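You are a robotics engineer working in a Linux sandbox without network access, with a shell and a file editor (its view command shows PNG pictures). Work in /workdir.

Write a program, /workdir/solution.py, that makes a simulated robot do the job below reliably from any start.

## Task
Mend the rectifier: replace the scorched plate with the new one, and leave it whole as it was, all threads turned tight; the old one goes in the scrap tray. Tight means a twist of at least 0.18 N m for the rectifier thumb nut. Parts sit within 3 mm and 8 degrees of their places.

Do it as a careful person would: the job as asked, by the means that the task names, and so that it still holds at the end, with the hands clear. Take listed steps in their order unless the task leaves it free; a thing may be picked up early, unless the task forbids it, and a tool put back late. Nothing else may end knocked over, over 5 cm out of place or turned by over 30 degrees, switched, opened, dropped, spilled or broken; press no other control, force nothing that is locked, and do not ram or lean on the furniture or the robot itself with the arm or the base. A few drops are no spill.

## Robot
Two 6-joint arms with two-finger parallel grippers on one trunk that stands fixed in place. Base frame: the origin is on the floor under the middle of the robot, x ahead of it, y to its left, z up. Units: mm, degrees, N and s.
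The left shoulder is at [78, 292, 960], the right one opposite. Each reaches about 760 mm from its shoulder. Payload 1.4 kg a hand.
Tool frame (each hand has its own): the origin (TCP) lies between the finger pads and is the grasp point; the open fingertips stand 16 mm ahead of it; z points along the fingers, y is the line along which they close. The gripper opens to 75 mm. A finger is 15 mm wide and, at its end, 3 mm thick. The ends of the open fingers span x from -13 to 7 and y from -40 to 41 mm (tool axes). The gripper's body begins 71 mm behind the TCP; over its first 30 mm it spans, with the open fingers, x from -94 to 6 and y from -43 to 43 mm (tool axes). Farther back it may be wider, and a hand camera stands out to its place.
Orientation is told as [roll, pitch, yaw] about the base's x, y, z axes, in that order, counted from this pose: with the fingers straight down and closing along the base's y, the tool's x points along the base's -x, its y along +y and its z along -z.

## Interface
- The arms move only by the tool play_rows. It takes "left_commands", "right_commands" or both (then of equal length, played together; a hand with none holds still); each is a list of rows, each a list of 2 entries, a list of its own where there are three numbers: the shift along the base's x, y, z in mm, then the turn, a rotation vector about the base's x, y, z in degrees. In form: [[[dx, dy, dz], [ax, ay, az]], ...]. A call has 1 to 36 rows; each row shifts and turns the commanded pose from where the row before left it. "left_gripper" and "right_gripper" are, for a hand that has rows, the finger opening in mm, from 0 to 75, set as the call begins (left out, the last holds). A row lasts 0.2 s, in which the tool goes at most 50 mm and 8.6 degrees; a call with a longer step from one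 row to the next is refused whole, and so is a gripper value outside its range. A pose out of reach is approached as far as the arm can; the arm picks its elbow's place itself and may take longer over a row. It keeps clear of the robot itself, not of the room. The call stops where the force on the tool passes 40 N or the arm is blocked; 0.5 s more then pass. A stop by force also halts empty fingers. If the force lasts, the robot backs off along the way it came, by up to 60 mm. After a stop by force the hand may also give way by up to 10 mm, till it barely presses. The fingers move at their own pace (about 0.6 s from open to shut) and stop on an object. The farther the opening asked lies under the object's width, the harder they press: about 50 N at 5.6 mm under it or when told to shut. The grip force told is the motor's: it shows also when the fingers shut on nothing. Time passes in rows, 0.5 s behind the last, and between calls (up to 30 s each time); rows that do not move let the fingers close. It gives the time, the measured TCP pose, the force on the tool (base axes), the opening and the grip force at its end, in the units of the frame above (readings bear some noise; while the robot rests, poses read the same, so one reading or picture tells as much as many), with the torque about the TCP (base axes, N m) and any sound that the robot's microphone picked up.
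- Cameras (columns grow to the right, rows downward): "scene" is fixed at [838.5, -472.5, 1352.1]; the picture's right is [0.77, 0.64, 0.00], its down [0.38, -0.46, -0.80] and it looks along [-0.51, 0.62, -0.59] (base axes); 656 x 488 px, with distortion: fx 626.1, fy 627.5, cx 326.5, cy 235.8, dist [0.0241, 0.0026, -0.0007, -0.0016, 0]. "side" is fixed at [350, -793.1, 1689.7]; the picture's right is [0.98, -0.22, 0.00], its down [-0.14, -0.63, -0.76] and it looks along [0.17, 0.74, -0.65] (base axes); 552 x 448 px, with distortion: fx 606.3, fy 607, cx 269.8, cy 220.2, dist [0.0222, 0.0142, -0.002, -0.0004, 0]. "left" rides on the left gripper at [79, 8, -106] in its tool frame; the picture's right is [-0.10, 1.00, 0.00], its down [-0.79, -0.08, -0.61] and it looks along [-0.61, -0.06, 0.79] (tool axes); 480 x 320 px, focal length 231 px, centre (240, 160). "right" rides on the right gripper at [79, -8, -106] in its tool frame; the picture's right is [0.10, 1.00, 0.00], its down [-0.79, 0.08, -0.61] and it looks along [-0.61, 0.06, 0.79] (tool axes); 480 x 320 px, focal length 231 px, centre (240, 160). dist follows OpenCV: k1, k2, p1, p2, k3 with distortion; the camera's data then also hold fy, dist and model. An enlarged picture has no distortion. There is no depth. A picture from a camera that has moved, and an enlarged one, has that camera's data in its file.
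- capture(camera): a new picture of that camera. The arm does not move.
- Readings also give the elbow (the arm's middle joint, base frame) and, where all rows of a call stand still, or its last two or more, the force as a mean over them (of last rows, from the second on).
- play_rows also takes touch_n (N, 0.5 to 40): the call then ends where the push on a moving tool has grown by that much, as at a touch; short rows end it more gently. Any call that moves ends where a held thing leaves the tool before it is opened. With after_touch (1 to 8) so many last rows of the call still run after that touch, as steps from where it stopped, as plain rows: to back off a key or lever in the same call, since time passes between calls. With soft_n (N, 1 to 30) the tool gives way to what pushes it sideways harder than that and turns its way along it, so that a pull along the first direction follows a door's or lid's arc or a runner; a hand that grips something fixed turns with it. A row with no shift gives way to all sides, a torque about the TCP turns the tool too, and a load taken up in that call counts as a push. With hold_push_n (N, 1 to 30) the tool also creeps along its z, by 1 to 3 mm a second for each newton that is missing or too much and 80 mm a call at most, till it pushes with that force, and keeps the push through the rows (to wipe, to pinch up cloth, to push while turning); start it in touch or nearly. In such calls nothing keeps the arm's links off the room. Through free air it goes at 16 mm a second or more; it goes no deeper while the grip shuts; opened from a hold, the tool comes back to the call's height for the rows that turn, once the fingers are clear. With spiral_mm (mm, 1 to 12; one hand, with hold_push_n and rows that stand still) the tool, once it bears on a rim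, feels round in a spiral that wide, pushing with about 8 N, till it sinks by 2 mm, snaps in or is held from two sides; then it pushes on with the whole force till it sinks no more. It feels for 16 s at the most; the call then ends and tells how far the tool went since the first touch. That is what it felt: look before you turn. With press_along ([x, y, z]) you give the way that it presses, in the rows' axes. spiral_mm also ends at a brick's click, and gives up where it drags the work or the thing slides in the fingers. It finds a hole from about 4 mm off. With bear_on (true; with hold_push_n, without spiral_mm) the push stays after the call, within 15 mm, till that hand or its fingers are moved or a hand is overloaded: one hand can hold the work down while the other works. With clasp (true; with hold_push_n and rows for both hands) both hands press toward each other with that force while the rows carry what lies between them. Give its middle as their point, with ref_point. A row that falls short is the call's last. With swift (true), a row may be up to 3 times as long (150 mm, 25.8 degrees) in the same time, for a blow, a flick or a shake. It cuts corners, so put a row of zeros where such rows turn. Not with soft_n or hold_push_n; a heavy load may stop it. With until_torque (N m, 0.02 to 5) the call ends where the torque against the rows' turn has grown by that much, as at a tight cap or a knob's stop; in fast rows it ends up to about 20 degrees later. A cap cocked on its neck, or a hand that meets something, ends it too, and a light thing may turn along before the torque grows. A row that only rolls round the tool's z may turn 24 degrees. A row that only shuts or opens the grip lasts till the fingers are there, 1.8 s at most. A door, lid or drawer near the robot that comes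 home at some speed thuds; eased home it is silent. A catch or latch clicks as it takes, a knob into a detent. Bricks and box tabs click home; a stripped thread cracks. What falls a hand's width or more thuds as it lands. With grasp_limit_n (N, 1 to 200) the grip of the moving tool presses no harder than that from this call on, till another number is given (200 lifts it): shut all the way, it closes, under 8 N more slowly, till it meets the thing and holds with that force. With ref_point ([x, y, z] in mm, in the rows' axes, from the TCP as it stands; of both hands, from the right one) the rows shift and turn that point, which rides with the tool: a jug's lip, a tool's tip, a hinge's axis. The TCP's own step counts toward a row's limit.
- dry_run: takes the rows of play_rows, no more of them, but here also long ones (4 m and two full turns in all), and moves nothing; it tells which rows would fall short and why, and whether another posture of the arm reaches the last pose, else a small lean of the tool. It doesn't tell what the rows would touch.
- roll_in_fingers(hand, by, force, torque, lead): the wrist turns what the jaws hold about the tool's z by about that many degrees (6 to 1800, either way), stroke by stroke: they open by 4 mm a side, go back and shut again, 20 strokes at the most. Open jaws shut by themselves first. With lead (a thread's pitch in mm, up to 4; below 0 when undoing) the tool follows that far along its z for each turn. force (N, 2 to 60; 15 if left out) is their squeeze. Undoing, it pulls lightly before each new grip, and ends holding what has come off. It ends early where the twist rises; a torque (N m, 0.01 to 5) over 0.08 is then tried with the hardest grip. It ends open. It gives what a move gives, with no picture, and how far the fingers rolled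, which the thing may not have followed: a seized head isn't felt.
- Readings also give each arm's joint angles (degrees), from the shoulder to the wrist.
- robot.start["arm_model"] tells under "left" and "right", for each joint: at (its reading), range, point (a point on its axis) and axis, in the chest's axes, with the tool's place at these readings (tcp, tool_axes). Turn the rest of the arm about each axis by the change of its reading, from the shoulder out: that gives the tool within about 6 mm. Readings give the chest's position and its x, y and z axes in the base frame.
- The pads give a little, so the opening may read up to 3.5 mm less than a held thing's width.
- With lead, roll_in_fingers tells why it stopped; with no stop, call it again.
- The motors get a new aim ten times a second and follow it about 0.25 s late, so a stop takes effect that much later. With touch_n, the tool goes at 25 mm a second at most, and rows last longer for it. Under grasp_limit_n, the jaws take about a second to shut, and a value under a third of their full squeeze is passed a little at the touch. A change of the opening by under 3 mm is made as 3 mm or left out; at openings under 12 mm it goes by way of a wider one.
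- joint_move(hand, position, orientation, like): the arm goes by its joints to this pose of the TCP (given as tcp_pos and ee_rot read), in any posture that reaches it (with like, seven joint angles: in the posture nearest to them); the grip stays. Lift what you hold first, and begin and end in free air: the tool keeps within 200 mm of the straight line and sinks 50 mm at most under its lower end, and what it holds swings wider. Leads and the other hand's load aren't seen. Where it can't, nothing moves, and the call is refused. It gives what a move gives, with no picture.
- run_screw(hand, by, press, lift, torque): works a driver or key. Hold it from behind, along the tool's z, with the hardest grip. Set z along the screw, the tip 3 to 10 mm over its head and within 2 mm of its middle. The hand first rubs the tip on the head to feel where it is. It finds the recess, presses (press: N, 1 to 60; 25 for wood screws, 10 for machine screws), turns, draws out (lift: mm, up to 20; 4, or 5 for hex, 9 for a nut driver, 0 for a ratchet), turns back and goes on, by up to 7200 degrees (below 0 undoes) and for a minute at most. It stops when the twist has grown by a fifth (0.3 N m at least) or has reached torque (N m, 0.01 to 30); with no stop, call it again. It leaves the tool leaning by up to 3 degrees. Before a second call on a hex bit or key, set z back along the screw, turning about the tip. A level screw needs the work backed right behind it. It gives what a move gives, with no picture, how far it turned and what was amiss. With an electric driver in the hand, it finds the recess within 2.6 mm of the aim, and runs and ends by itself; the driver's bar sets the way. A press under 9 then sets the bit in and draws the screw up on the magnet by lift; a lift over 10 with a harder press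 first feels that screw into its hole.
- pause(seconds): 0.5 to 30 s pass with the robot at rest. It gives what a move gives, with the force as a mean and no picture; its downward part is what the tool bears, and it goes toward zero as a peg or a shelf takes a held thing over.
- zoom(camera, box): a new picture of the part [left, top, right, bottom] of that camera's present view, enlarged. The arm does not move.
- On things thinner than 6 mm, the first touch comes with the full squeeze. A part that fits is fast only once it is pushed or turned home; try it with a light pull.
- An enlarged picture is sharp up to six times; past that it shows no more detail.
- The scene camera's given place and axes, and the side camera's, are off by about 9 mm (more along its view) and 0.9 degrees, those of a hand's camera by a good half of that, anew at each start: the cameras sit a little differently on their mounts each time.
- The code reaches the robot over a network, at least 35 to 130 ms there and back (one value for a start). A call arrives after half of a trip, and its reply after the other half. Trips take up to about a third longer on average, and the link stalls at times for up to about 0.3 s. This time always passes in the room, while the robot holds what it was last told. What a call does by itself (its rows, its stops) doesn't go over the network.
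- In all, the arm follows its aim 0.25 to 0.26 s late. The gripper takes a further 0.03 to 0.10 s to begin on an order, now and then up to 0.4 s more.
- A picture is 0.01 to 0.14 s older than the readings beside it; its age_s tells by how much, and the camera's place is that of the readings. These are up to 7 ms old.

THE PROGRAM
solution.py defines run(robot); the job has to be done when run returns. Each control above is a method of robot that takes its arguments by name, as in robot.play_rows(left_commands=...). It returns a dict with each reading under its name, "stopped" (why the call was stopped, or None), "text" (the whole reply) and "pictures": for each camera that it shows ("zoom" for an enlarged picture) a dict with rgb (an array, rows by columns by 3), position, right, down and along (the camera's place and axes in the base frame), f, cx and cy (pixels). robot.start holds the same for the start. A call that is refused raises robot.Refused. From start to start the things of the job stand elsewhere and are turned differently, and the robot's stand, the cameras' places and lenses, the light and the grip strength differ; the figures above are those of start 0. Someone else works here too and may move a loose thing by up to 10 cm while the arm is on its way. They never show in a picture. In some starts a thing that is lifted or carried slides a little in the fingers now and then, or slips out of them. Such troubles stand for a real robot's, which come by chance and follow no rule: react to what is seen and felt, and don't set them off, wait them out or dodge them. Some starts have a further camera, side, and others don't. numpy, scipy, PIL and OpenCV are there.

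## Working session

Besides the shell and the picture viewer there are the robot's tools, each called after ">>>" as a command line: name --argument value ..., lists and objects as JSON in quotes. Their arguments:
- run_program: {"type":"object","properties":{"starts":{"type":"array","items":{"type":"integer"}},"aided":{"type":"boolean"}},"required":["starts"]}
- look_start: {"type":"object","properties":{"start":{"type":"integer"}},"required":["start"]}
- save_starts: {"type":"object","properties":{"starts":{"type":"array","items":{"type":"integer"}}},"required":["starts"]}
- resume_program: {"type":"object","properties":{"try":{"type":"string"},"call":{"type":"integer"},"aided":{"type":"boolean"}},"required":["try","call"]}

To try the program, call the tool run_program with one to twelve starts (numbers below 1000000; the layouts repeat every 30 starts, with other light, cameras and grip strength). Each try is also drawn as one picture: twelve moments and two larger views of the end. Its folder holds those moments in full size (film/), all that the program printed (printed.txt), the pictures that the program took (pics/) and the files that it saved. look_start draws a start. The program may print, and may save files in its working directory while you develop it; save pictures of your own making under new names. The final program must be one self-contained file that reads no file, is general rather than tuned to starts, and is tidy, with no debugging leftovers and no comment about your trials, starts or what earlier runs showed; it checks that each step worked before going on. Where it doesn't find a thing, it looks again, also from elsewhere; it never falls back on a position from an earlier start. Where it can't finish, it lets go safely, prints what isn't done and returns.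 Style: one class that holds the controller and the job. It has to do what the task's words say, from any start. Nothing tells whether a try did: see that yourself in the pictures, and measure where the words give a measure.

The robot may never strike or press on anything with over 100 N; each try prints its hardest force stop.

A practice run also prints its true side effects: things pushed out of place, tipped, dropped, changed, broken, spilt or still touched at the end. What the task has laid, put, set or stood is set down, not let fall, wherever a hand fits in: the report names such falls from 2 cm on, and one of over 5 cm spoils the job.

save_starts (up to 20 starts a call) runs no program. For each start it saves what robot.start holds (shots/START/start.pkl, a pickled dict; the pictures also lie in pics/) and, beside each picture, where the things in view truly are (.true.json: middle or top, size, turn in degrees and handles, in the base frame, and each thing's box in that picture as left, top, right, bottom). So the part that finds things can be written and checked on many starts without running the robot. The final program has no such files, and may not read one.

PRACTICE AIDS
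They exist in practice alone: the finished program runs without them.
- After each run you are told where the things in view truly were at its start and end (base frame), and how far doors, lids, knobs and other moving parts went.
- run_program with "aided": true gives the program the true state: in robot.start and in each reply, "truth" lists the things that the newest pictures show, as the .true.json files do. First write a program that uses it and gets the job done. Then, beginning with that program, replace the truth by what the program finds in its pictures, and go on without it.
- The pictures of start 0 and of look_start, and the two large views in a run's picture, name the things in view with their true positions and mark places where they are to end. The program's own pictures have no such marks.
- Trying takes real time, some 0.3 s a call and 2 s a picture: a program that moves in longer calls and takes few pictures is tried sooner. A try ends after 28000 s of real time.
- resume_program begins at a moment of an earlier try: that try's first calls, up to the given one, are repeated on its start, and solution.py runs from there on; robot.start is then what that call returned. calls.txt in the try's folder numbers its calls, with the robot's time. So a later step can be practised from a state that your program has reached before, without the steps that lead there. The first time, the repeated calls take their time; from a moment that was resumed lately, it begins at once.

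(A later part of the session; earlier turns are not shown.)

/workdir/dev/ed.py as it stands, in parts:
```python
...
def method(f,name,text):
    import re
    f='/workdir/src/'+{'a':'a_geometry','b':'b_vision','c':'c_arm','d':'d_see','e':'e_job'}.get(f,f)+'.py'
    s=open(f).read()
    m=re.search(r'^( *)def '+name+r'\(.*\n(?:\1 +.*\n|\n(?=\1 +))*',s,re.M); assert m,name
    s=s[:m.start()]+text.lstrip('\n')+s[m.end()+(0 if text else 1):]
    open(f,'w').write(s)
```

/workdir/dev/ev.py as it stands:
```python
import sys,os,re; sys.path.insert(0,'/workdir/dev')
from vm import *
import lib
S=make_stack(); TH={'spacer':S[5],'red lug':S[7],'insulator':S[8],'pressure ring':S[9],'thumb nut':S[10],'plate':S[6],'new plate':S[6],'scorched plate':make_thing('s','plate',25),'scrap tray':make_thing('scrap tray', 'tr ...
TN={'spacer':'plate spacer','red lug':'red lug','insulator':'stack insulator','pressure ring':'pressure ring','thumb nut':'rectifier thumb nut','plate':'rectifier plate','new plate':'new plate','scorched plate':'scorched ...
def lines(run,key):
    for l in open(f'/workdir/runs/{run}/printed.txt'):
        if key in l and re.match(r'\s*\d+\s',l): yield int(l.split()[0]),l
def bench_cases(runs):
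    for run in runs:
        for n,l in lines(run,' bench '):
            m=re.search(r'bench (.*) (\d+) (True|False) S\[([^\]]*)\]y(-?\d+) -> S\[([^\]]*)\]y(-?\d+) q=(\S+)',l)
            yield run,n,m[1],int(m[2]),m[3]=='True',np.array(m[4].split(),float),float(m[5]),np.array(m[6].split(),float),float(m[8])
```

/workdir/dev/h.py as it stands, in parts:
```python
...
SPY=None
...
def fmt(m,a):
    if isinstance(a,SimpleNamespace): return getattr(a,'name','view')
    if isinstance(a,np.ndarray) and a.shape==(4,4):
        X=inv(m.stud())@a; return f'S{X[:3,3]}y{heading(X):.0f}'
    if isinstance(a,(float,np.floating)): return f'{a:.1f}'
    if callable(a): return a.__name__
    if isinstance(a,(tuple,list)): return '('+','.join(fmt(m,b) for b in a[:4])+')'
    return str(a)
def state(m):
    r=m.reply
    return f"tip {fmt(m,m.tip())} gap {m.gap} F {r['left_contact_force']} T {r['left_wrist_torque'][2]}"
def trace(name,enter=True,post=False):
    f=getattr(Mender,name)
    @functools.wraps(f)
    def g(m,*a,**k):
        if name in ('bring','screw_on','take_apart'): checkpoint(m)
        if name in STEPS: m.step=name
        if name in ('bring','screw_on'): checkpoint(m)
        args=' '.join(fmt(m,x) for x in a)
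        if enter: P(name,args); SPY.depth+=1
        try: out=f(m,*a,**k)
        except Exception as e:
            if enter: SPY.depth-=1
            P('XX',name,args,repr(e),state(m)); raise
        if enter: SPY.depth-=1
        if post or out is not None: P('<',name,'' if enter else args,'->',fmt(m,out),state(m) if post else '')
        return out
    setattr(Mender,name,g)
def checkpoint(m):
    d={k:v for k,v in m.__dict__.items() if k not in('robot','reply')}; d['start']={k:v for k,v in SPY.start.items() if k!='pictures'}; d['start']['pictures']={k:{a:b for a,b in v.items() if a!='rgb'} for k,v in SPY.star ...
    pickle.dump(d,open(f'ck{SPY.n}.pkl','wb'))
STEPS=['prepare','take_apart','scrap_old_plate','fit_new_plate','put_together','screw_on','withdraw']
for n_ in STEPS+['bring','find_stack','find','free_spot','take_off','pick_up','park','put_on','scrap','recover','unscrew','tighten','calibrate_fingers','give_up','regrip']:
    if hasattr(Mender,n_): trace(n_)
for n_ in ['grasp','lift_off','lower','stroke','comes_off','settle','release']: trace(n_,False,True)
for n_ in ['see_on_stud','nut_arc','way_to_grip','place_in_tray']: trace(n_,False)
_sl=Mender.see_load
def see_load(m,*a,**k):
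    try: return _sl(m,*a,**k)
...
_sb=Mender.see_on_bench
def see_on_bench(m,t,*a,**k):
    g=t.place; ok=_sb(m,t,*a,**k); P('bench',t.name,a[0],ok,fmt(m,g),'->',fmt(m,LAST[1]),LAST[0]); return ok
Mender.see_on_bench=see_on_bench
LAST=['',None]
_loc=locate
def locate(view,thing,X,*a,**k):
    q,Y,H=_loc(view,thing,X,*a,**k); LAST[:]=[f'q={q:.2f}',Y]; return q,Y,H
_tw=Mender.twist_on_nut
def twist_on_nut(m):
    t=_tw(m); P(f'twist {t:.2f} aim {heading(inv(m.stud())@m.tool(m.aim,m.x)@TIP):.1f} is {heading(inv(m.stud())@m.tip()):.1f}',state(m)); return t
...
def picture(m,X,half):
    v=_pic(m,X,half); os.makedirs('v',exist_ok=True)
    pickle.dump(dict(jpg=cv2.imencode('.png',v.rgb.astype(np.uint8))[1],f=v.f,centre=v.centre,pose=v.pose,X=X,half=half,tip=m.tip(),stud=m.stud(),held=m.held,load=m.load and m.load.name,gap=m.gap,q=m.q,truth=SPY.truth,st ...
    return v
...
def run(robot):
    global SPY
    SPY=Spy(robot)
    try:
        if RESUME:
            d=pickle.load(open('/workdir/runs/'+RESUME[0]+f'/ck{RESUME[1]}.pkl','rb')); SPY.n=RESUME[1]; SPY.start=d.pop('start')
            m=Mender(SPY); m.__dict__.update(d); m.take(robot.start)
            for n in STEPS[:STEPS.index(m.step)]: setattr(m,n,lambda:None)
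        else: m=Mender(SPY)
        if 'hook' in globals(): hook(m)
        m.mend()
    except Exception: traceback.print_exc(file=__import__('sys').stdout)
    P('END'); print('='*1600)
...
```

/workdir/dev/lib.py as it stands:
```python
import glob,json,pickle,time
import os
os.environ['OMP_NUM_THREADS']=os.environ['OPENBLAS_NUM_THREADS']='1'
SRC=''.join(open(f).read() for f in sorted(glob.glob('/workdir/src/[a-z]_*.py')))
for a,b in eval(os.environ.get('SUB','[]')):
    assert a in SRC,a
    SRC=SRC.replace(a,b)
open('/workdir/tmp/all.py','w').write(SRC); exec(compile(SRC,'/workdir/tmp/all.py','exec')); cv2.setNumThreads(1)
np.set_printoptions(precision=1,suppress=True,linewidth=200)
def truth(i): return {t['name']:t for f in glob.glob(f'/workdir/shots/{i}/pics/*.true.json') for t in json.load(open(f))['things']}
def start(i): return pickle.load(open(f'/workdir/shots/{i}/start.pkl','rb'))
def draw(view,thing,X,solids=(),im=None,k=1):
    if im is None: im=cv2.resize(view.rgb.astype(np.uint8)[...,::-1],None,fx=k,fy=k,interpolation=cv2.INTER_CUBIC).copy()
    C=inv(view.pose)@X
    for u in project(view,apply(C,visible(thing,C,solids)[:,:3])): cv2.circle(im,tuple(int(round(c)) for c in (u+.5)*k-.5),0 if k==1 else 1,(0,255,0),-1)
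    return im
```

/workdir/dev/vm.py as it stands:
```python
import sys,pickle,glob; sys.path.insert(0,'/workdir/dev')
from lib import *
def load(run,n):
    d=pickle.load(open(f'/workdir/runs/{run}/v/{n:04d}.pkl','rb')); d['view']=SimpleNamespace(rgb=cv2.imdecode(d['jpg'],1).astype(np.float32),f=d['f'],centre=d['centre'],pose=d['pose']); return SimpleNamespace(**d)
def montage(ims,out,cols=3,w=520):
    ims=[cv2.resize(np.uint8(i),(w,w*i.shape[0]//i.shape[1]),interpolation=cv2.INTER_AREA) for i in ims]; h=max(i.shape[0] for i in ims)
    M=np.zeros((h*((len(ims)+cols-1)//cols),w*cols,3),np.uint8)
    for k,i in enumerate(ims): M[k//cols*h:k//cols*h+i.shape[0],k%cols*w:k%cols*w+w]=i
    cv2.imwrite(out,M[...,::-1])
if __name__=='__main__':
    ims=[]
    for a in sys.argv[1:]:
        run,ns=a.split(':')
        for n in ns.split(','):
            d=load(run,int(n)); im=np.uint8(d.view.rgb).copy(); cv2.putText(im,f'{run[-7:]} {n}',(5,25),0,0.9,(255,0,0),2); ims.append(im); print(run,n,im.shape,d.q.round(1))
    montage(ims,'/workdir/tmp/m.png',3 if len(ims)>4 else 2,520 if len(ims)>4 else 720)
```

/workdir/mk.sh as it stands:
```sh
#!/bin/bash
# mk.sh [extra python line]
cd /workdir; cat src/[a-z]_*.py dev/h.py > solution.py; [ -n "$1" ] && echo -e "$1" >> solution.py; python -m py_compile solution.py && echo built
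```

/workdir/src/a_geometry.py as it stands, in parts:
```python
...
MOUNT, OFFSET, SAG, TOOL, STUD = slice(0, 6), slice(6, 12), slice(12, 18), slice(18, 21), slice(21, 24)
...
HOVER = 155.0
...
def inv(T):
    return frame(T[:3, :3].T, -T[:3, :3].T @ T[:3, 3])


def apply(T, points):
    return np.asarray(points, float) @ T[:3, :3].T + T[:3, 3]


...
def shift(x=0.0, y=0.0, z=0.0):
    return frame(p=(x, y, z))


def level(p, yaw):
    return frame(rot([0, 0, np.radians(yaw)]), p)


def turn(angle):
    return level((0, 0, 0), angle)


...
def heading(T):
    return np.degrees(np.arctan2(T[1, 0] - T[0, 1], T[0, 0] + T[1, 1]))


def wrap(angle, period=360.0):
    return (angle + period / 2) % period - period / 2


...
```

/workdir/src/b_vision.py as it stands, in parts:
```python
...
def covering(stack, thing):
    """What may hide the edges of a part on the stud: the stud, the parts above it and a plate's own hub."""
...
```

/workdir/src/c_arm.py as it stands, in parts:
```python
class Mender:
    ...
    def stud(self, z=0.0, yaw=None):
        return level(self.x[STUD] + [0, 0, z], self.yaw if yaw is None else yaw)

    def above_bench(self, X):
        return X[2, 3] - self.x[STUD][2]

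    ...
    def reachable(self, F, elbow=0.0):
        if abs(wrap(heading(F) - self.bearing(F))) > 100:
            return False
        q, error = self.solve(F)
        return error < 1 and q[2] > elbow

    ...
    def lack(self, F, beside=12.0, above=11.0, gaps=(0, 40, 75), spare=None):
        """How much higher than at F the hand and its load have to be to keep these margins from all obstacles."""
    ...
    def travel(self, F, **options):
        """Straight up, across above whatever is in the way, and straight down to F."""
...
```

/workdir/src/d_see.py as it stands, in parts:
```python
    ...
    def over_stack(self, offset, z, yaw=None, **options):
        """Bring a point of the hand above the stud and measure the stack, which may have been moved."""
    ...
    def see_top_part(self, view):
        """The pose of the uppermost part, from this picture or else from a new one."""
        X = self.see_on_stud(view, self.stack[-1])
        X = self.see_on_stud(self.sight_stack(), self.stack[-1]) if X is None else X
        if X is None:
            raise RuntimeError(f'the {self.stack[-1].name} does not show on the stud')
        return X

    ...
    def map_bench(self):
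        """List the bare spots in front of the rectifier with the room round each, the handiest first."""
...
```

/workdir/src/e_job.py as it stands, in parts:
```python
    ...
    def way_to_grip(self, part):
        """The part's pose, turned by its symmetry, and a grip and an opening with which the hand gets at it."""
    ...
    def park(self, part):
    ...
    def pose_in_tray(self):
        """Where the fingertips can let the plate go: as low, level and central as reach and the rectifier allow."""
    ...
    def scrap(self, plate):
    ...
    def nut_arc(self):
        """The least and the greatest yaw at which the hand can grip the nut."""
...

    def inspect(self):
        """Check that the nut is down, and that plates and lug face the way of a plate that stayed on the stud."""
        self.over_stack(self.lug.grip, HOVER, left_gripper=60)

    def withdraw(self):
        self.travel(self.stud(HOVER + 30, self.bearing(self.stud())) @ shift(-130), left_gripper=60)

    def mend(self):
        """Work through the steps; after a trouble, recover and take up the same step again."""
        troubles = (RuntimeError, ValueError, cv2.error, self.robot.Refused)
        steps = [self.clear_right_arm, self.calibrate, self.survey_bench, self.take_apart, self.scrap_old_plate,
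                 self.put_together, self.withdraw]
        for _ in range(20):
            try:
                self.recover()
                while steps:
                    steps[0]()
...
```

```bash
cd /workdir && python - <<'E'
import sys; sys.path.insert(0,'/workdir/dev'); from ed import *
method('e','inspect','''
    def inspect(self):
        """Check that the nut is down, and that plates and lug face the way of the plates that stayed on the stud."""
        if self.above_bench(self.see_top_part(self.over_stack(self.lug.grip, HOVER))) > self.nut.foot + 3:
            self.askew = self.nut
            raise RuntimeError('the thumb nut is not down')
        view = self.picture(self.stud(80), 58)
        for part in [part for part in self.stack if part.period]:
            quality, X, _ = locate(view, part, self.stud(part.foot), 1, (1, 1.5, 0.02), solids=covering(self.stack, part))
            error = wrap(heading(X) - self.yaw, part.period) if quality > 0.55 else 0
            if not part.moved:
                self.yaw += error
            elif abs(error) > 6.5:
                self.askew = part
                raise RuntimeError(f'the {part.name} has turned on the stud')
''')
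s=open('/workdir/dev/h.py').read()
a=s.index("def trace("); b=s.index("_sl=Mender.see_load")
s=s[:a]+'''def trace(name,enter=True,post=False):
    f=getattr(Mender,name)
    @functools.wraps(f)
    def g(m,*a,**k):
        if name in STEPS: m.step=name
        if name in ('bring','screw_on','take_apart','inspect'): checkpoint(m)
        args=' '.join(fmt(m,x) for x in a)
        if enter: P(name,args); SPY.depth+=1
        try: out=f(m,*a,**k)
        except Exception as e:
            if enter: SPY.depth-=1
            P('XX',name,args,repr(e),state(m))
            if not isinstance(e,RuntimeError): traceback.print_exc(file=__import__('sys').stdout)
            raise
        if enter: SPY.depth-=1
        if post or out is not None: P('<',name,'' if enter else args,'->',fmt(m,out),state(m) if post else '')
        return out
    setattr(Mender,name,g)
def checkpoint(m):
    d={k:v for k,v in m.__dict__.items() if k not in('robot','reply') and not callable(v)}; d['start']={k:v for k,v in SPY.start.items() if k!='pictures'}; d['start']['pictures']={k:{a:b for a,b in v.items() if a!='rgb'} for k,v in SPY.start['pictures'].items()}
    pickle.dump(d,open(f'ck{SPY.n}.pkl','wb'))
STEPS=['clear_right_arm','calibrate','survey_bench','take_apart','scrap_old_plate','put_together','withdraw']
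for n_ in STEPS+['bring','find_stack','find','map_bench','take_off','pick_up','park','put_on','scrap','recover','unscrew','tighten','calibrate_fingers','let_go','screw_on','inspect','look_closely']:
    if hasattr(Mender,n_): trace(n_)
for n_ in ['grasp','lift_off','lower','stroke','comes_off','settle','release']: trace(n_,False,True)
for n_ in ['see_on_stud','nut_arc','way_to_grip','pose_in_tray','parking_pose']: trace(n_,False)
'''+s[b:]
s=s.replace("""    g=t.place; ok=_sb(m,t,*a,**k); P('bench',t.name,a[0],ok,fmt(m,g),'->',fmt(m,LAST[1]),LAST[0]); return ok""","""    ok=_sb(m,t,*a,**k); P('bench',t.name,a[1],ok,fmt(m,a[0]),'->',fmt(m,LAST[1]),LAST[0]); return ok""")
s=s.replace("""    q,Y,H=_loc(view,thing,X,*a,**k); LAST[:]=[f'q={q:.2f}',Y]; return q,Y,H""","""    q,Y,H=_loc(view,thing,X,*a,**k); LAST[:]=[f'q={q:.2f}',Y]
    if __import__('sys')._getframe(1).f_code.co_name=='inspect': P('insp',thing.name,thing.foot,f'{wrap(heading(Y)-heading(X),thing.period):.1f}',LAST[0])
    return q,Y,H""")
s=s.replace("for n in STEPS[:STEPS.index(m.step)]: setattr(m,n,lambda:None)","for n in STEPS[:STEPS.index(m.step)]: setattr(m,n,lambda:None)")
s=s.replace("if isinstance(a,SimpleNamespace): return getattr(a,'name','view')","if isinstance(a,SimpleNamespace): return getattr(a,'name','view')\n    if isinstance(a,list) and len(a)>4: return '[..]'")
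open('/workdir/dev/h.py','w').write(s)
E
sed -i 's/height=19/height=22/' dev/ev.py
cat > tmp/t.py <<'E'
import sys; sys.path.insert(0,'/workdir/dev')
from lib import *
def fake(i):
    m=Mender(SimpleNamespace(start=start(i),Refused=KeyError)); T=truth(i); c=T['scorched plate']['centre']; m.x[STUD]=[c[0],c[1],740]; m.yaw=-45.
    m.tray.place=level([*T['scrap']['top'][:2],740],T['scrap']['yaw']); m.new.place=level([*T['new plate']['centre'][:2],756],-45); m.rest=shift(z=-16)@m.new.place; m.rows=0; m.minj4=99; m.nv=0
    def play(cs,**k):
        m.q=m.command=cs[-1]; m.rows+=len(cs); m.minj4=min(m.minj4,min(c[2] for c in cs))
        if 'left_gripper' in k: m.gap=k['left_gripper']
    m.play=play; m.picture=lambda X,h: None; m.sight_stack=lambda *a: None; m.see_on_stud=lambda *a: None
    m.see_on_bench=lambda *a,**k: True; m.see_load=lambda: 0; m.holding=lambda: m.load is not None
    return m
def bb(view,X):
    g=np.arange(-280,281,2.); grid=np.stack(np.meshgrid(g,g),-1); bare=grid[...,1]>-185; m.nv+=1
    for Y,h in ((m.rest,(40,36)),(m.tray.place,(65,60)),(m.stud(),(60,46))):
        P=apply(inv(Y)@X,np.dstack([grid,0*g[:,None]+0*g])); bare&=~((abs(P[...,0])<h[0])&(abs(P[...,1])<h[1]))
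    return grid,bare
import lib; lib.bare_bench=bb
if __name__=='__main__':
  for i in eval(sys.argv[1]):
    m=fake(i); t0=time.time(); out=f'{i:2d} '
    try:
        m.travel(m.stud(155)); m.map_bench(); out+=f'v{m.nv} n{len(m.spots)} '
        X=next(s for s,r in m.spots if r>50 and m.lack(s@shift(-25,0,25))<0 and m.reachable(s@shift(-25,0,25),40)); out+=str((inv(m.stud())@X)[:2,3].round().astype(int))+' | '; parked=[]
        for _ in range(6):
            p=m.stack.pop(); m.load=p; m.held=inv(p.grip); m.travel(m.stud(150)@turn(p.approach)@p.grip); m.park(p); out+=str((inv(m.stud())@p.place@p.middle)[:2,3].round().astype(int)); parked.append(p)
        p=m.stack.pop(); m.load=p; m.held=inv(p.grip); m.travel(m.stud(150)@p.grip); m.minj4=99
        F=m.pose_in_tray(); out+=' tray tilt %.0f z %.0f'%(np.degrees(np.arccos(F[2,2])),F[2,3]-744); m.scrap(p); out+=' j4 %.0f |'%m.minj4
        for p in [m.new]+parked[::-1]:
            X,g,gap=m.way_to_grip(p); out+=' %d%s'%(round(heading(X)+45),'' if np.allclose(g,p.grip) and gap==p.opening else '!'); p.place=None
        a=m.nut_arc(); out+=' arc %.0f'%(a[1]-a[0]); m.withdraw()
    except RuntimeError as e: out+=' !! '+str(e)
    print(out,'%.0fs'%(time.time()-t0),flush=True)
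E
(python tmp/t.py 'range(0,15)' > tmp/o1 2>&1 &  sleep 2; python tmp/t.py 'range(15,30)' > tmp/o2 2>&1; wait); cat tmp/o1 tmp/o2
```

```text
 0 v3 n652 [-32 -96] | [-48 -88][-88 -72][ -8 -96][-128  -88][ 48 -96][ -48 -136] tray tilt 14 z 11 j4 31 | 0 0 0 0 0 0 0 arc 100 8s
 1 v3 n555 [-16 -96] | [-16 -96][-64 -80][-104  -80][ 24 -96][ -72 -144][ -16 -144] tray tilt 8 z 7 j4 46 | 0 0 0 0 0 0 0 arc 130 5s
 2 v3 n793 [  0 -96] | [  0 -96][-40 -96][-80 -80][ 40 -96][-136  -88][   0 -144] tray tilt 20 z 13 j4 45 | 0 0 0 0 0 0 0 arc 130 5s
 3 v3 n587 [  0 -96] | [  0 -96][-40 -96][-80 -80][  40 -112][-136  -88][  72 -112] tray tilt 0 z 4 j4 57 | 0 0 0 0 0 0 0 arc 130 2s
 4 v3 n576 [-24 -96] | [-24 -96][-64 -80][ 16 -96][-104  -88][-160  -88][ -64 -128] tray tilt 8 z 7 j4 35 | 0 0 0 0 0 0 0 arc 130 3s
 5 v3 n595 [  0 -96] | [  0 -96][-40 -96][ 40 -96][-80 -80][-136  -88][   0 -144] tray tilt 8 z 7 j4 36 | 0 0 0 0 0 0 0 arc 130 3s
 6 v3 n788 [  0 -96] | [  0 -96][-40 -96][-80 -80][ 40 -96][-136  -88][   0 -144] tray tilt 14 z 11 j4 44 | 0 0 0 0 0 0 0 arc 130 4s
 7 v3 n781 [  0 -96] | [  0 -96][-40 -96][-80 -80][ 40 -96][-136  -88][   0 -144] tray tilt 8 z 7 j4 37 | 0 0 0 0 0 0 0 arc 130 3s
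 8 v3 n861 [-32 -96] | [-48 -88][-88 -72][ -8 -96][-128  -88][ 48 -96][ -48 -136] tray tilt 26 z 15 j4 30 | 0 0 0 0 0 0 0 arc 100 9s
 9 v3 n524 [-88 -88] | [-72 -80][-112  -80][ -72 -136][-152  -88][-120 -144][-184  -80] tray tilt 0 z 4 j4 69 | 0 0 0 0 0 0 0 arc 130 7s
10 v3 n729 [-16 -96] | [-16 -96][-64 -80][-104  -80][ 24 -96][ -72 -144][ -16 -144] tray tilt 14 z 11 j4 31 | 0 0 0 0 0 0 0 arc 130 7s
11 v3 n662 [-16 -96] | [-16 -96][-64 -80][-104  -80][ 24 -96][ -72 -144][ -16 -144] tray tilt 20 z 13 j4 35 | 0 0 0 0 0 0 0 arc 130 9s
12 v3 n668 [-64 -96] | [-64 -80][-104  -80][-24 -96][ -64 -144][-112 -144][-144  -80] tray tilt 20 z 13 j4 39 | 0 0 0 0 0 0 0 arc 100 8s
13 v3 n603 [  0 -96] | [  0 -96][-40 -96][ 40 -96][-80 -80][-136  -88][ 80 -80] tray tilt 0 z 4 j4 33 | 0 0 0 0 0 0 0 arc 130 4s
14 v3 n438 [  0 -96] | [  0 -96][-40 -96][ 40 -96][-80 -80][-136  -88][   0 -144] tray tilt 8 z 7 j4 42 | 0 0 0 0 0 0 0 arc 130 5s
15 v3 n866 [  0 -96] | [  0 -96][-40 -96][-80 -80][ 40 -96][-136  -88][   0 -144] tray tilt 20 z 13 j4 31 | 0 0 0 0 0 0 0 arc 130 7s
16 v3 n445 [  0 -96] | [  0 -96][-40 -96][ 40 -96][-80 -80][-136  -88][   0 -144] tray tilt 8 z 7 j4 44 | 0 0 0 0 0 0 0 arc 130 4s
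17 v3 n518 [  0 -96] | [  0 -96][-40 -96][-80 -80][  40 -128][-136  -88][   0 -144] tray tilt 0 z 4 j4 43 | 0 0 0 0 0 0 0 arc 130 3s
18 v3 n676 [  0 -96] | [  0 -96][-40 -96][ 40 -96][-80 -80][-136  -88][   0 -144] tray tilt 0 z 4 j4 38 | 0 0 0 0 0 0 0 arc 130 3s
19 v3 n662 [-16 -96] | [-16 -96][-64 -80][-104  -80][ 24 -96][ -72 -144][ -16 -144] tray tilt 14 z 11 j4 29 | 0 0 0 0 0 0 0 arc 130 7s
20 v3 n583 [  0 -96] | [  0 -96][-40 -96][ 40 -96][-80 -80][-136  -88][  80 -104] tray tilt 0 z 4 j4 38 | 0 0 0 0 0 0 0 arc 130 4s
21 v3 n644 [-64 -96] | [-64 -80][-104  -80][-24 -96][ -64 -144][-112 -144][-144  -80] tray tilt 20 z 13 j4 34 | 0 0 0 0 0 0 0 arc 100 9s
22 v3 n657 [  0 -96] | [  0 -96][-40 -96][-80 -80][-120  -88][  56 -136][   0 -144] tray tilt 8 z 7 j4 38 | 0 0 0 0 0 0 0 arc 130 6s
23 v3 n674 [  0 -96] | [  0 -96][-40 -96][ 40 -96][-80 -80][ 96 -88][-112  -80] tray tilt 0 z 4 j4 24 | 0 0 0 0 0 0 0 arc 130 4s
24 v3 n539 [  0 -96] | [  0 -96][-40 -96][ 40 -96][-80 -80][-136  -88][   0 -144] tray tilt 0 z 4 j4 34 | 0 0 0 0 0 0 0 arc 130 4s
25 v3 n514 [  0 -96] | [  0 -96][-40 -96][ 40 -96][-80 -80][-136  -88][   0 -144] tray tilt 0 z 4 j4 37 | 0 0 0 0 0 0 0 arc 130 4s
26 v3 n516 [  0 -96] | [  0 -96][-40 -96][ 40 -96][-80 -80][-136  -88][   0 -144] tray tilt 0 z 4 j4 34 | 0 0 0 0 0 0 0 arc 130 4s
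27 v3 n494 [  0 -96] | [  0 -96][-40 -96][ 40 -96][-80 -80][-136  -88][   0 -144] tray tilt 0 z 4 j4 27 | 0 0 0 0 0 0 0 arc 130 2s
28 v3 n589 [  0 -96] | [  0 -96][-40 -96][ 40 -96][-80 -80][-136  -88][   0 -144] tray tilt 8 z 7 j4 38 | 0 0 0 0 0 0 0 arc 130 3s
29 v3 n476 [  0 -96] | [  0 -96][-40 -96][ 40 -96][-80 -80][-136  -88][ 80 -64] tray tilt 0 z 4 j4 27 | 0 0 0 0 0 0 0 arc 130 2s
```

```bash
cd /workdir && ./mk.sh
```

```text
built
```

>>> run_program --starts '[32,42,43]' --aided true

```text
start 32: the program ran to its end; ended at 906 s after 419 calls; force stops 0; side effects: none; picture: runs/026_start32/film.png
truly, at the start (base frame, mm): black lug middle [503.0, 164.0, 776.0], turned -45.0 degrees; rectifier plate middle [513.0, 173.0, 784.0], turned -45.0 degrees; plate spacer middle [513.0, 173.0, 792.0], turned -45.0 degrees; rectifier plate middle [513.0, 173.0, 800.0], turned -45.0 degrees; plate spacer middle [513.0, 173.0, 808.0], turned -45.0 degrees; new plate middle [403.0, 276.0, 760.0], turned -45.0 degrees; plate spacer middle [513.0, 173.0, 824.0], turned -45.0 degrees; rectifier plate middle [513.0, 173.0, 832.0], turned -45.0 degrees; red lug middle [503.0, 164.0, 840.0], turned -45.0 degrees; stack insulator middle [513.0, 173.0, 848.0], turned -45.0 degrees; pressure ring middle [513.0, 173.0, 856.0], turned -45.0 degrees; rectifier thumb nut middle [513.0, 173.0, 867.0], turned -45.0 degrees; scorched plate middle [513.0, 173.0, 816.0], turned -45.0 degrees; scrap top [666.0, 83.0, 744.0], turned -9.0 degrees; plate rest middle [403.0, 276.0, 751.0], turned -45.0 degrees; vacuum tube middle [442.0, 421.0, 785.0], turned -45.0 degrees
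truly, at the end (base frame, mm): black lug middle [503.0, 165.0, 776.0], turned -48.0 degrees; rectifier plate middle [513.0, 174.0, 784.0], turned -48.0 degrees; plate spacer middle [513.0, 174.0, 792.0], turned -48.0 degrees; rectifier plate middle [513.0, 174.0, 800.0], turned -48.0 degrees; plate spacer middle [513.0, 174.0, 808.0], turned -48.0 degrees; new plate middle [513.0, 174.0, 816.0], turned -46.0 degrees; plate spacer middle [513.0, 174.0, 824.0], turned -41.0 degrees; rectifier plate middle [513.0, 174.0, 832.0], turned -48.0 degrees; red lug middle [504.0, 165.0, 840.0], turned -46.0 degrees; stack insulator middle [513.0, 175.0, 848.0], turned -35.0 degrees; pressure ring middle [513.0, 175.0, 856.0], turned -42.0 degrees; rectifier thumb nut middle [513.0, 175.0, 867.0], turned -109.0 degrees; scorched plate middle [644.0, 75.0, 748.0], turned -11.0 degrees; scrap top [666.0, 83.0, 744.0], turned -9.0 degrees; plate rest middle [402.0, 276.0, 751.0], turned -45.0 degrees; rectifier block middle [513.0, 175.0, 809.0], turned -48.0 degrees
5   1.9 126.1]y-21 gap 24.8 F [-2.8, 0.2, 2.9] T 0.25
 412  893.4       twist 0.31 aim -29.3 is -26.6 tip S[ -3.3   2.4 125.9]y-27 gap 24.8 F [-2.2, -0.1, 2.9] T 0.3
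 413  895.1       twist 0.38 aim -35.3 is -32.2 tip S[ -3.5   3.3 125.9]y-32 gap 24.8 F [-0.9, 0.6, 4.5] T 0.38
 414  896.5     < tighten  -> True 
 415  897.4     < release 44 -> None tip S[ -3.5   3.4 126.9]y-32 gap 43.7 F [-0.8, 0.1, -0.1] T 0.01
 415  897.4   inspect 
 417  900.6     stack [503.6 177.2 739.5] d [ 0.2  0.8 -0. ] fix [-0.1 -0.3 -0.8] yaw -45.2 (-1, 0, 1) q=0.92
 417  900.6     < see_on_stud view thumb nut -> S[  0.    0.  121.2]y-0 
 418  900.6     insp plate 40 -2.0 q=0.88
 418  900.6     insp plate 56 -0.2 q=0.86
 418  900.6     insp new plate 72 1.3 q=0.86
 418  900.6     insp plate 88 -0.1 q=0.92
 418  900.6     insp red lug 96 2.1 q=0.86
 418  900.6 withdraw 
The rectifier is mended.
 419  905.8 END
================================================================================================================================================================================================================================================================================================================================================================================================================================================================================================================================================================================================================================================================================================================================================================================================================================================================================================================================================================================================================================================================================================================================================================================================================================================================================================================================================================================================================================================================================================================================================================================================================================================================

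start 42: the program ran to its end; ended at 1291 s after 615 calls; force stops 0; side effects: none; picture: runs/026_start42/film.png
truly, at the start (base frame, mm): black lug middle [503.0, 22.0, 776.0], turned -45.0 degrees; rectifier plate middle [513.0, 32.0, 784.0], turned -45.0 degrees; rectifier plate middle [513.0, 32.0, 800.0], turned -45.0 degrees; new plate middle [403.0, 134.0, 760.0], turned -45.0 degrees; rectifier plate middle [513.0, 32.0, 832.0], turned -45.0 degrees; red lug middle [503.0, 22.0, 840.0], turned -45.0 degrees; stack insulator middle [513.0, 32.0, 848.0], turned -45.0 degrees; pressure ring middle [513.0, 32.0, 856.0], turned -45.0 degrees; rectifier thumb nut middle [513.0, 32.0, 867.0], turned -45.0 degrees; scorched plate middle [513.0, 32.0, 816.0], turned -45.0 degrees; scrap top [569.0, -116.0, 744.0], turned -11.0 degrees; plate rest middle [403.0, 134.0, 751.0], turned -45.0 degrees; vacuum tube middle [442.0, 279.0, 785.0], turned -45.0 degrees; vacuum tube middle [477.0, 244.0, 787.0], turned -45.0 degrees; rectifier block middle [513.0, 32.0, 809.0], turned -45.0 degrees; vacuum tube middle [513.0, 209.0, 789.0], turned -45.0 degrees
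truly, at the end (base frame, mm): black lug middle [503.0, 22.0, 776.0], turned -45.0 degrees; rectifier plate middle [513.0, 32.0, 784.0], turned -45.0 degrees; rectifier plate middle [513.0, 32.0, 800.0], turned -45.0 degrees; new plate middle [512.0, 32.0, 816.0], turned -45.0 degrees; rectifier plate middle [512.0, 32.0, 832.0], turned -45.0 degrees; red lug middle [503.0, 22.0, 840.0], turned -44.0 degrees; stack insulator middle [513.0, 32.0, 848.0], turned -46.0 degrees; pressure ring middle [513.0, 32.0, 856.0], turned -37.0 degrees; rectifier thumb nut middle [513.0, 32.0, 867.0], turned 54.0 degrees; scorched plate middle [557.0, -104.0, 748.0], turned -40.0 degrees; scrap top [569.0, -116.0, 744.0], turned -11.0 degrees; plate rest middle [400.0, 134.0, 751.0], turned -45.0 degrees; vacuum tube middle [513.0, 209.0, 789.0], turned -45.0 degrees; vacuum tube middle [477.0, 244.0, 787.0], turned -45.0 degrees; rectifier block middle [513.0, 32.0, 809.0], turned -45.0 degrees; vacuum tube middle [548.0, 173.0, 785.0], turned -45.0 degrees
truly, parts that move: winder spindle turns from 0 (shut) to 360 (open) degrees: 0 at the start, 0 to 0 on the way, 0 at the end
4 tip S[ -3.4  -1.2 124.7]y35 gap 24.2 F [-3.0, 0.6, 3.0] T 0.26
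 608 1279.2       twist 0.36 aim 27.5 is 29.8 tip S[ -3.5  -1.1 124.9]y30 gap 24.2 F [1.3, -0.3, 6.0] T 0.36
 609 1280.8       twist 0.42 aim 21.5 is 24.5 tip S[ -3.7  -0.8 124.9]y24 gap 24.2 F [-0.5, -0.4, 5.9] T 0.42
 610 1282.2     < tighten  -> True 
 611 1283.2     < release 44 -> None tip S[ -3.8  -1.  125.4]y25 gap 44.2 F [-1.8, 0.9, -1.1] T -0.01
 611 1283.2   inspect 
 613 1286.1     stack [514.5  35.3 737.6] d [-0.1 -0.4  0.1] fix [ 0.   0.2 -0.5] yaw -45.5 (-1, 0, 1) q=0.93
 613 1286.1     < see_on_stud view thumb nut -> S[  0.   0. 121.]y0 
 614 1286.1     insp plate 40 0.2 q=0.92
 614 1286.1     insp plate 56 0.2 q=0.90
 614 1286.1     insp new plate 72 -0.1 q=0.88
 614 1286.1     insp plate 88 0.4 q=0.93
 614 1286.1     insp red lug 96 4.0 q=0.77
 614 1286.1 withdraw 
The rectifier is mended.
 615 1290.9 END
==============================================================================================================================================================================================================================================================================================================================================================================================================================================================================================================================================================================================================================================================================================================================================================================================================================================================================================================================================================================================================================================================================================================================================================================================================================================================================================================================================================================================================================================================================================================================================================================================================================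==================================

start 43: the program ran to its end; ended at 422 s after 186 calls; force stops 0; side effects: none; picture: runs/026_start43/film.png
truly, at the start (base frame, mm): black lug middle [468.0, 199.0, 776.0], turned -45.0 degrees; rectifier plate middle [477.0, 209.0, 784.0], turned -45.0 degrees; rectifier plate middle [477.0, 209.0, 800.0], turned -45.0 degrees; new plate middle [368.0, 311.0, 760.0], turned -45.0 degrees; rectifier plate middle [477.0, 209.0, 832.0], turned -45.0 degrees; red lug middle [468.0, 199.0, 840.0], turned -45.0 degrees; stack insulator middle [477.0, 209.0, 848.0], turned -45.0 degrees; pressure ring middle [477.0, 209.0, 856.0], turned -45.0 degrees; rectifier thumb nut middle [477.0, 209.0, 867.0], turned -45.0 degrees; scorched plate middle [477.0, 209.0, 816.0], turned -45.0 degrees; scrap top [593.0, 79.0, 744.0], turned -31.0 degrees; plate rest middle [368.0, 311.0, 751.0], turned -45.0 degrees; vacuum tube middle [407.0, 456.0, 785.0], turned -45.0 degrees; vacuum tube middle [442.0, 421.0, 787.0], turned -45.0 degrees; vacuum tube middle [477.0, 385.0, 789.0], turned -45.0 degrees; vacuum tube middle [513.0, 350.0, 785.0], turned -45.0 degrees
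truly, at the end (base frame, mm): black lug middle [467.0, 198.0, 776.0], turned -44.0 degrees; rectifier plate middle [477.0, 208.0, 784.0], turned -44.0 degrees; rectifier plate middle [477.0, 208.0, 799.0], turned -44.0 degrees; new plate middle [368.0, 311.0, 760.0], turned -45.0 degrees; plate spacer middle [294.0, 178.0, 749.0], turned -69.0 degrees; rectifier plate middle [313.0, 169.0, 744.0], turned -44.0 degrees; red lug middle [349.0, 223.0, 744.0], turned -45.0 degrees; stack insulator middle [435.0, 118.0, 744.0], turned -72.0 degrees; pressure ring middle [373.0, 185.0, 744.0], turned -69.0 degrees; rectifier thumb nut middle [404.0, 148.0, 747.0], turned -101.0 degrees; scorched plate middle [477.0, 208.0, 815.0], turned -43.0 degrees; scrap top [593.0, 79.0, 744.0], turned -31.0 degrees; plate rest middle [368.0, 311.0, 751.0], turned -45.0 degrees; rectifier block middle [476.0, 208.0, 809.0], turned -44.0 degrees; vacuum tube middle [477.0, 385.0, 789.0], turned -45.0 degrees; vacuum tube middle [513.0, 350.0, 785.0], turned -45.0 degrees
truly, parts that move: winder spindle turns from 0 (shut) to 360 (open) degrees: 0 at the start, 0 to 0 on the way, 0 at the end
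rk spacer RuntimeError('something lies in the way') tip S[-175.3  -82.7   12.1]y0 gap 13.8 F [-0.3, 2.0, 0.1] T 0.02
 184  414.2   XX let_go  RuntimeError('something lies in the way') tip S[-175.3  -82.7   12.1]y0 gap 13.8 F [-0.3, 2.0, 0.1] T 0.02
 184  414.2 XX recover  RuntimeError('something lies in the way') tip S[-175.3  -82.7   12.1]y0 gap 13.8 F [-0.3, 2.0, 0.1] T 0.02
Trouble: something lies in the way
 184  414.2 let_go 
 184  414.2   park spacer
 184  414.2     < parking_pose spacer -> S[-109.3 -146.6   14.3]y0 
 185  417.9   XX park spacer RuntimeError('something lies in the way') tip S[-113.3 -147.6   10.2]y-1 gap 13.8 F [0.7, 0.6, -0.3] T -0.02
 185  417.9 XX let_go  RuntimeError('something lies in the way') tip S[-113.3 -147.6   10.2]y-1 gap 13.8 F [0.7, 0.6, -0.3] T -0.02
 185  417.9 withdraw 
Not done: take apart, scrap old plate, put together, withdraw
 186  421.6 END
=============================================================================================================================================================================================================================================================================================================================================================================================================================================================================================================================================================================================================================================================================================================================================================================================================================================================================================================================================================================================================================================================================================================================================================================================================================================================================================================================================================================================================================================================================================================================================================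===================================================================================================
```

```bash
cd /workdir; sed -n '/bring spacer/,$p' runs/026_start43/printed.txt | cut -c1-190 | head -50; grep -E "XX|Trouble|!!" runs/026_start42/printed.txt runs/026_start32/printed.txt | cut -c1-230
```

```text
 172  377.9   bring spacer park
 172  377.9     take_off spacer
 174  382.3       stack [501.3 210.5 739.9] d [-5.4  1.2 -1.1] fix [ 0.7 -0.2 -4.3] yaw -43.8 None q=0.83
 174  382.3       < see_on_stud view spacer -> S[ 0.  0. 83.]y-0 
 176  386.3       stack [502.6 210.  739. ] d [ 1.4 -0.5 -0.9] fix [-0.6  0.3 -1. ] yaw -43.4 None q=0.85
 178  389.6       < grasp spacer S[ 0.   0.  79.5]y30 S[-224.  -500.6 -736.2]y43 -> None tip S[-3.5 -2.9 82.2]y29 gap 13.8 F [0.6, -0.5, 0.0] T -0.01
 179  393.2       < lift_off  -> None tip S[ -4.1  -2.1 147.3]y29 gap 13.8 F [0.4, -0.1, 0.2] T 0.0
 179  393.2     park spacer
 179  393.2       < parking_pose spacer -> S[ -44.8 -132.4   14.3]y0 
 180  397.7     XX park spacer RuntimeError('something lies in the way') tip S[ -49.3 -131.4   10.5]y1 gap 13.8 F [0.0, -0.1, -0.9] T 0.02
 180  397.7   XX bring spacer park RuntimeError('something lies in the way') tip S[ -49.3 -131.4   10.5]y1 gap 13.8 F [0.0, -0.1, -0.9] T 0.02
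 180  397.7 XX take_apart  RuntimeError('something lies in the way') tip S[ -49.3 -131.4   10.5]y1 gap 13.8 F [0.0, -0.1, -0.9] T 0.02
Trouble: something lies in the way
 180  397.7 recover 
 180  397.7   let_go 
 180  397.7     park spacer
 180  397.7       < parking_pose spacer -> S[ 68.5 -87.6  14.3]y0 
 181  401.9     XX park spacer RuntimeError('something lies in the way') tip S[ 68.6 -87.6  13.9]y0 gap 13.8 F [-0.6, 0.7, -0.3] T 0.01
 181  401.9   XX let_go  RuntimeError('something lies in the way') tip S[ 68.6 -87.6  13.9]y0 gap 13.8 F [-0.6, 0.7, -0.3] T 0.01
 181  401.9 XX recover  RuntimeError('something lies in the way') tip S[ 68.6 -87.6  13.9]y0 gap 13.8 F [-0.6, 0.7, -0.3] T 0.01
Trouble: something lies in the way
 181  401.9 recover 
 181  401.9   let_go 
 181  401.9     park spacer
 181  401.9       < parking_pose spacer -> S[  10.9 -142.    14.3]y0 
 182  405.7     XX park spacer RuntimeError('something lies in the way') tip S[   8.9 -140.7   12.6]y-0 gap 13.8 F [-1.5, 0.2, -0.1] T 0.0
 182  405.7   XX let_go  RuntimeError('something lies in the way') tip S[   8.9 -140.7   12.6]y-0 gap 13.8 F [-1.5, 0.2, -0.1] T 0.0
 182  405.7 XX recover  RuntimeError('something lies in the way') tip S[   8.9 -140.7   12.6]y-0 gap 13.8 F [-1.5, 0.2, -0.1] T 0.0
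Trouble: something lies in the way
 182  405.7 recover 
 182  405.7   let_go 
 182  405.7     park spacer
 182  405.7       < parking_pose spacer -> S[  66.7 -151.5   14.3]y-0 
 183  409.2     XX park spacer RuntimeError('something lies in the way') tip S[  64.9 -150.6   14.7]y-0 gap 13.8 F [-1.4, -0.2, 0.2] T 0.02
 183  409.2   XX let_go  RuntimeError('something lies in the way') tip S[  64.9 -150.6   14.7]y-0 gap 13.8 F [-1.4, -0.2, 0.2] T 0.02
 183  409.2 XX recover  RuntimeError('something lies in the way') tip S[  64.9 -150.6   14.7]y-0 gap 13.8 F [-1.4, -0.2, 0.2] T 0.02
Trouble: something lies in the way
 183  409.2 recover 
 183  409.2   let_go 
 183  409.2     park spacer
 183  409.2       < parking_pose spacer -> S[-171.4  -80.8   14.3]y0 
 184  414.2     XX park spacer RuntimeError('something lies in the way') tip S[-175.3  -82.7   12.1]y0 gap 13.8 F [-0.3, 2.0, 0.1] T 0.02
 184  414.2   XX let_go  RuntimeError('something lies in the way') tip S[-175.3  -82.7   12.1]y0 gap 13.8 F [-0.3, 2.0, 0.1] T 0.02
 184  414.2 XX recover  RuntimeError('something lies in the way') tip S[-175.3  -82.7   12.1]y0 gap 13.8 F [-0.3, 2.0, 0.1] T 0.02
Trouble: something lies in the way
 184  414.2 let_go 
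 184  414.2   park spacer
 184  414.2     < parking_pose spacer -> S[-109.3 -146.6   14.3]y0 
 185  417.9   XX park spacer RuntimeError('something lies in the way') tip S[-113.3 -147.6   10.2]y-1 gap 13.8 F [0.7, 0.6, -0.3] T -0.02
 185  417.9 XX let_go  RuntimeError('something lies in the way') tip S[-113.3 -147.6   10.2]y-1 gap 13.8 F [0.7, 0.6, -0.3] T -0.02
```

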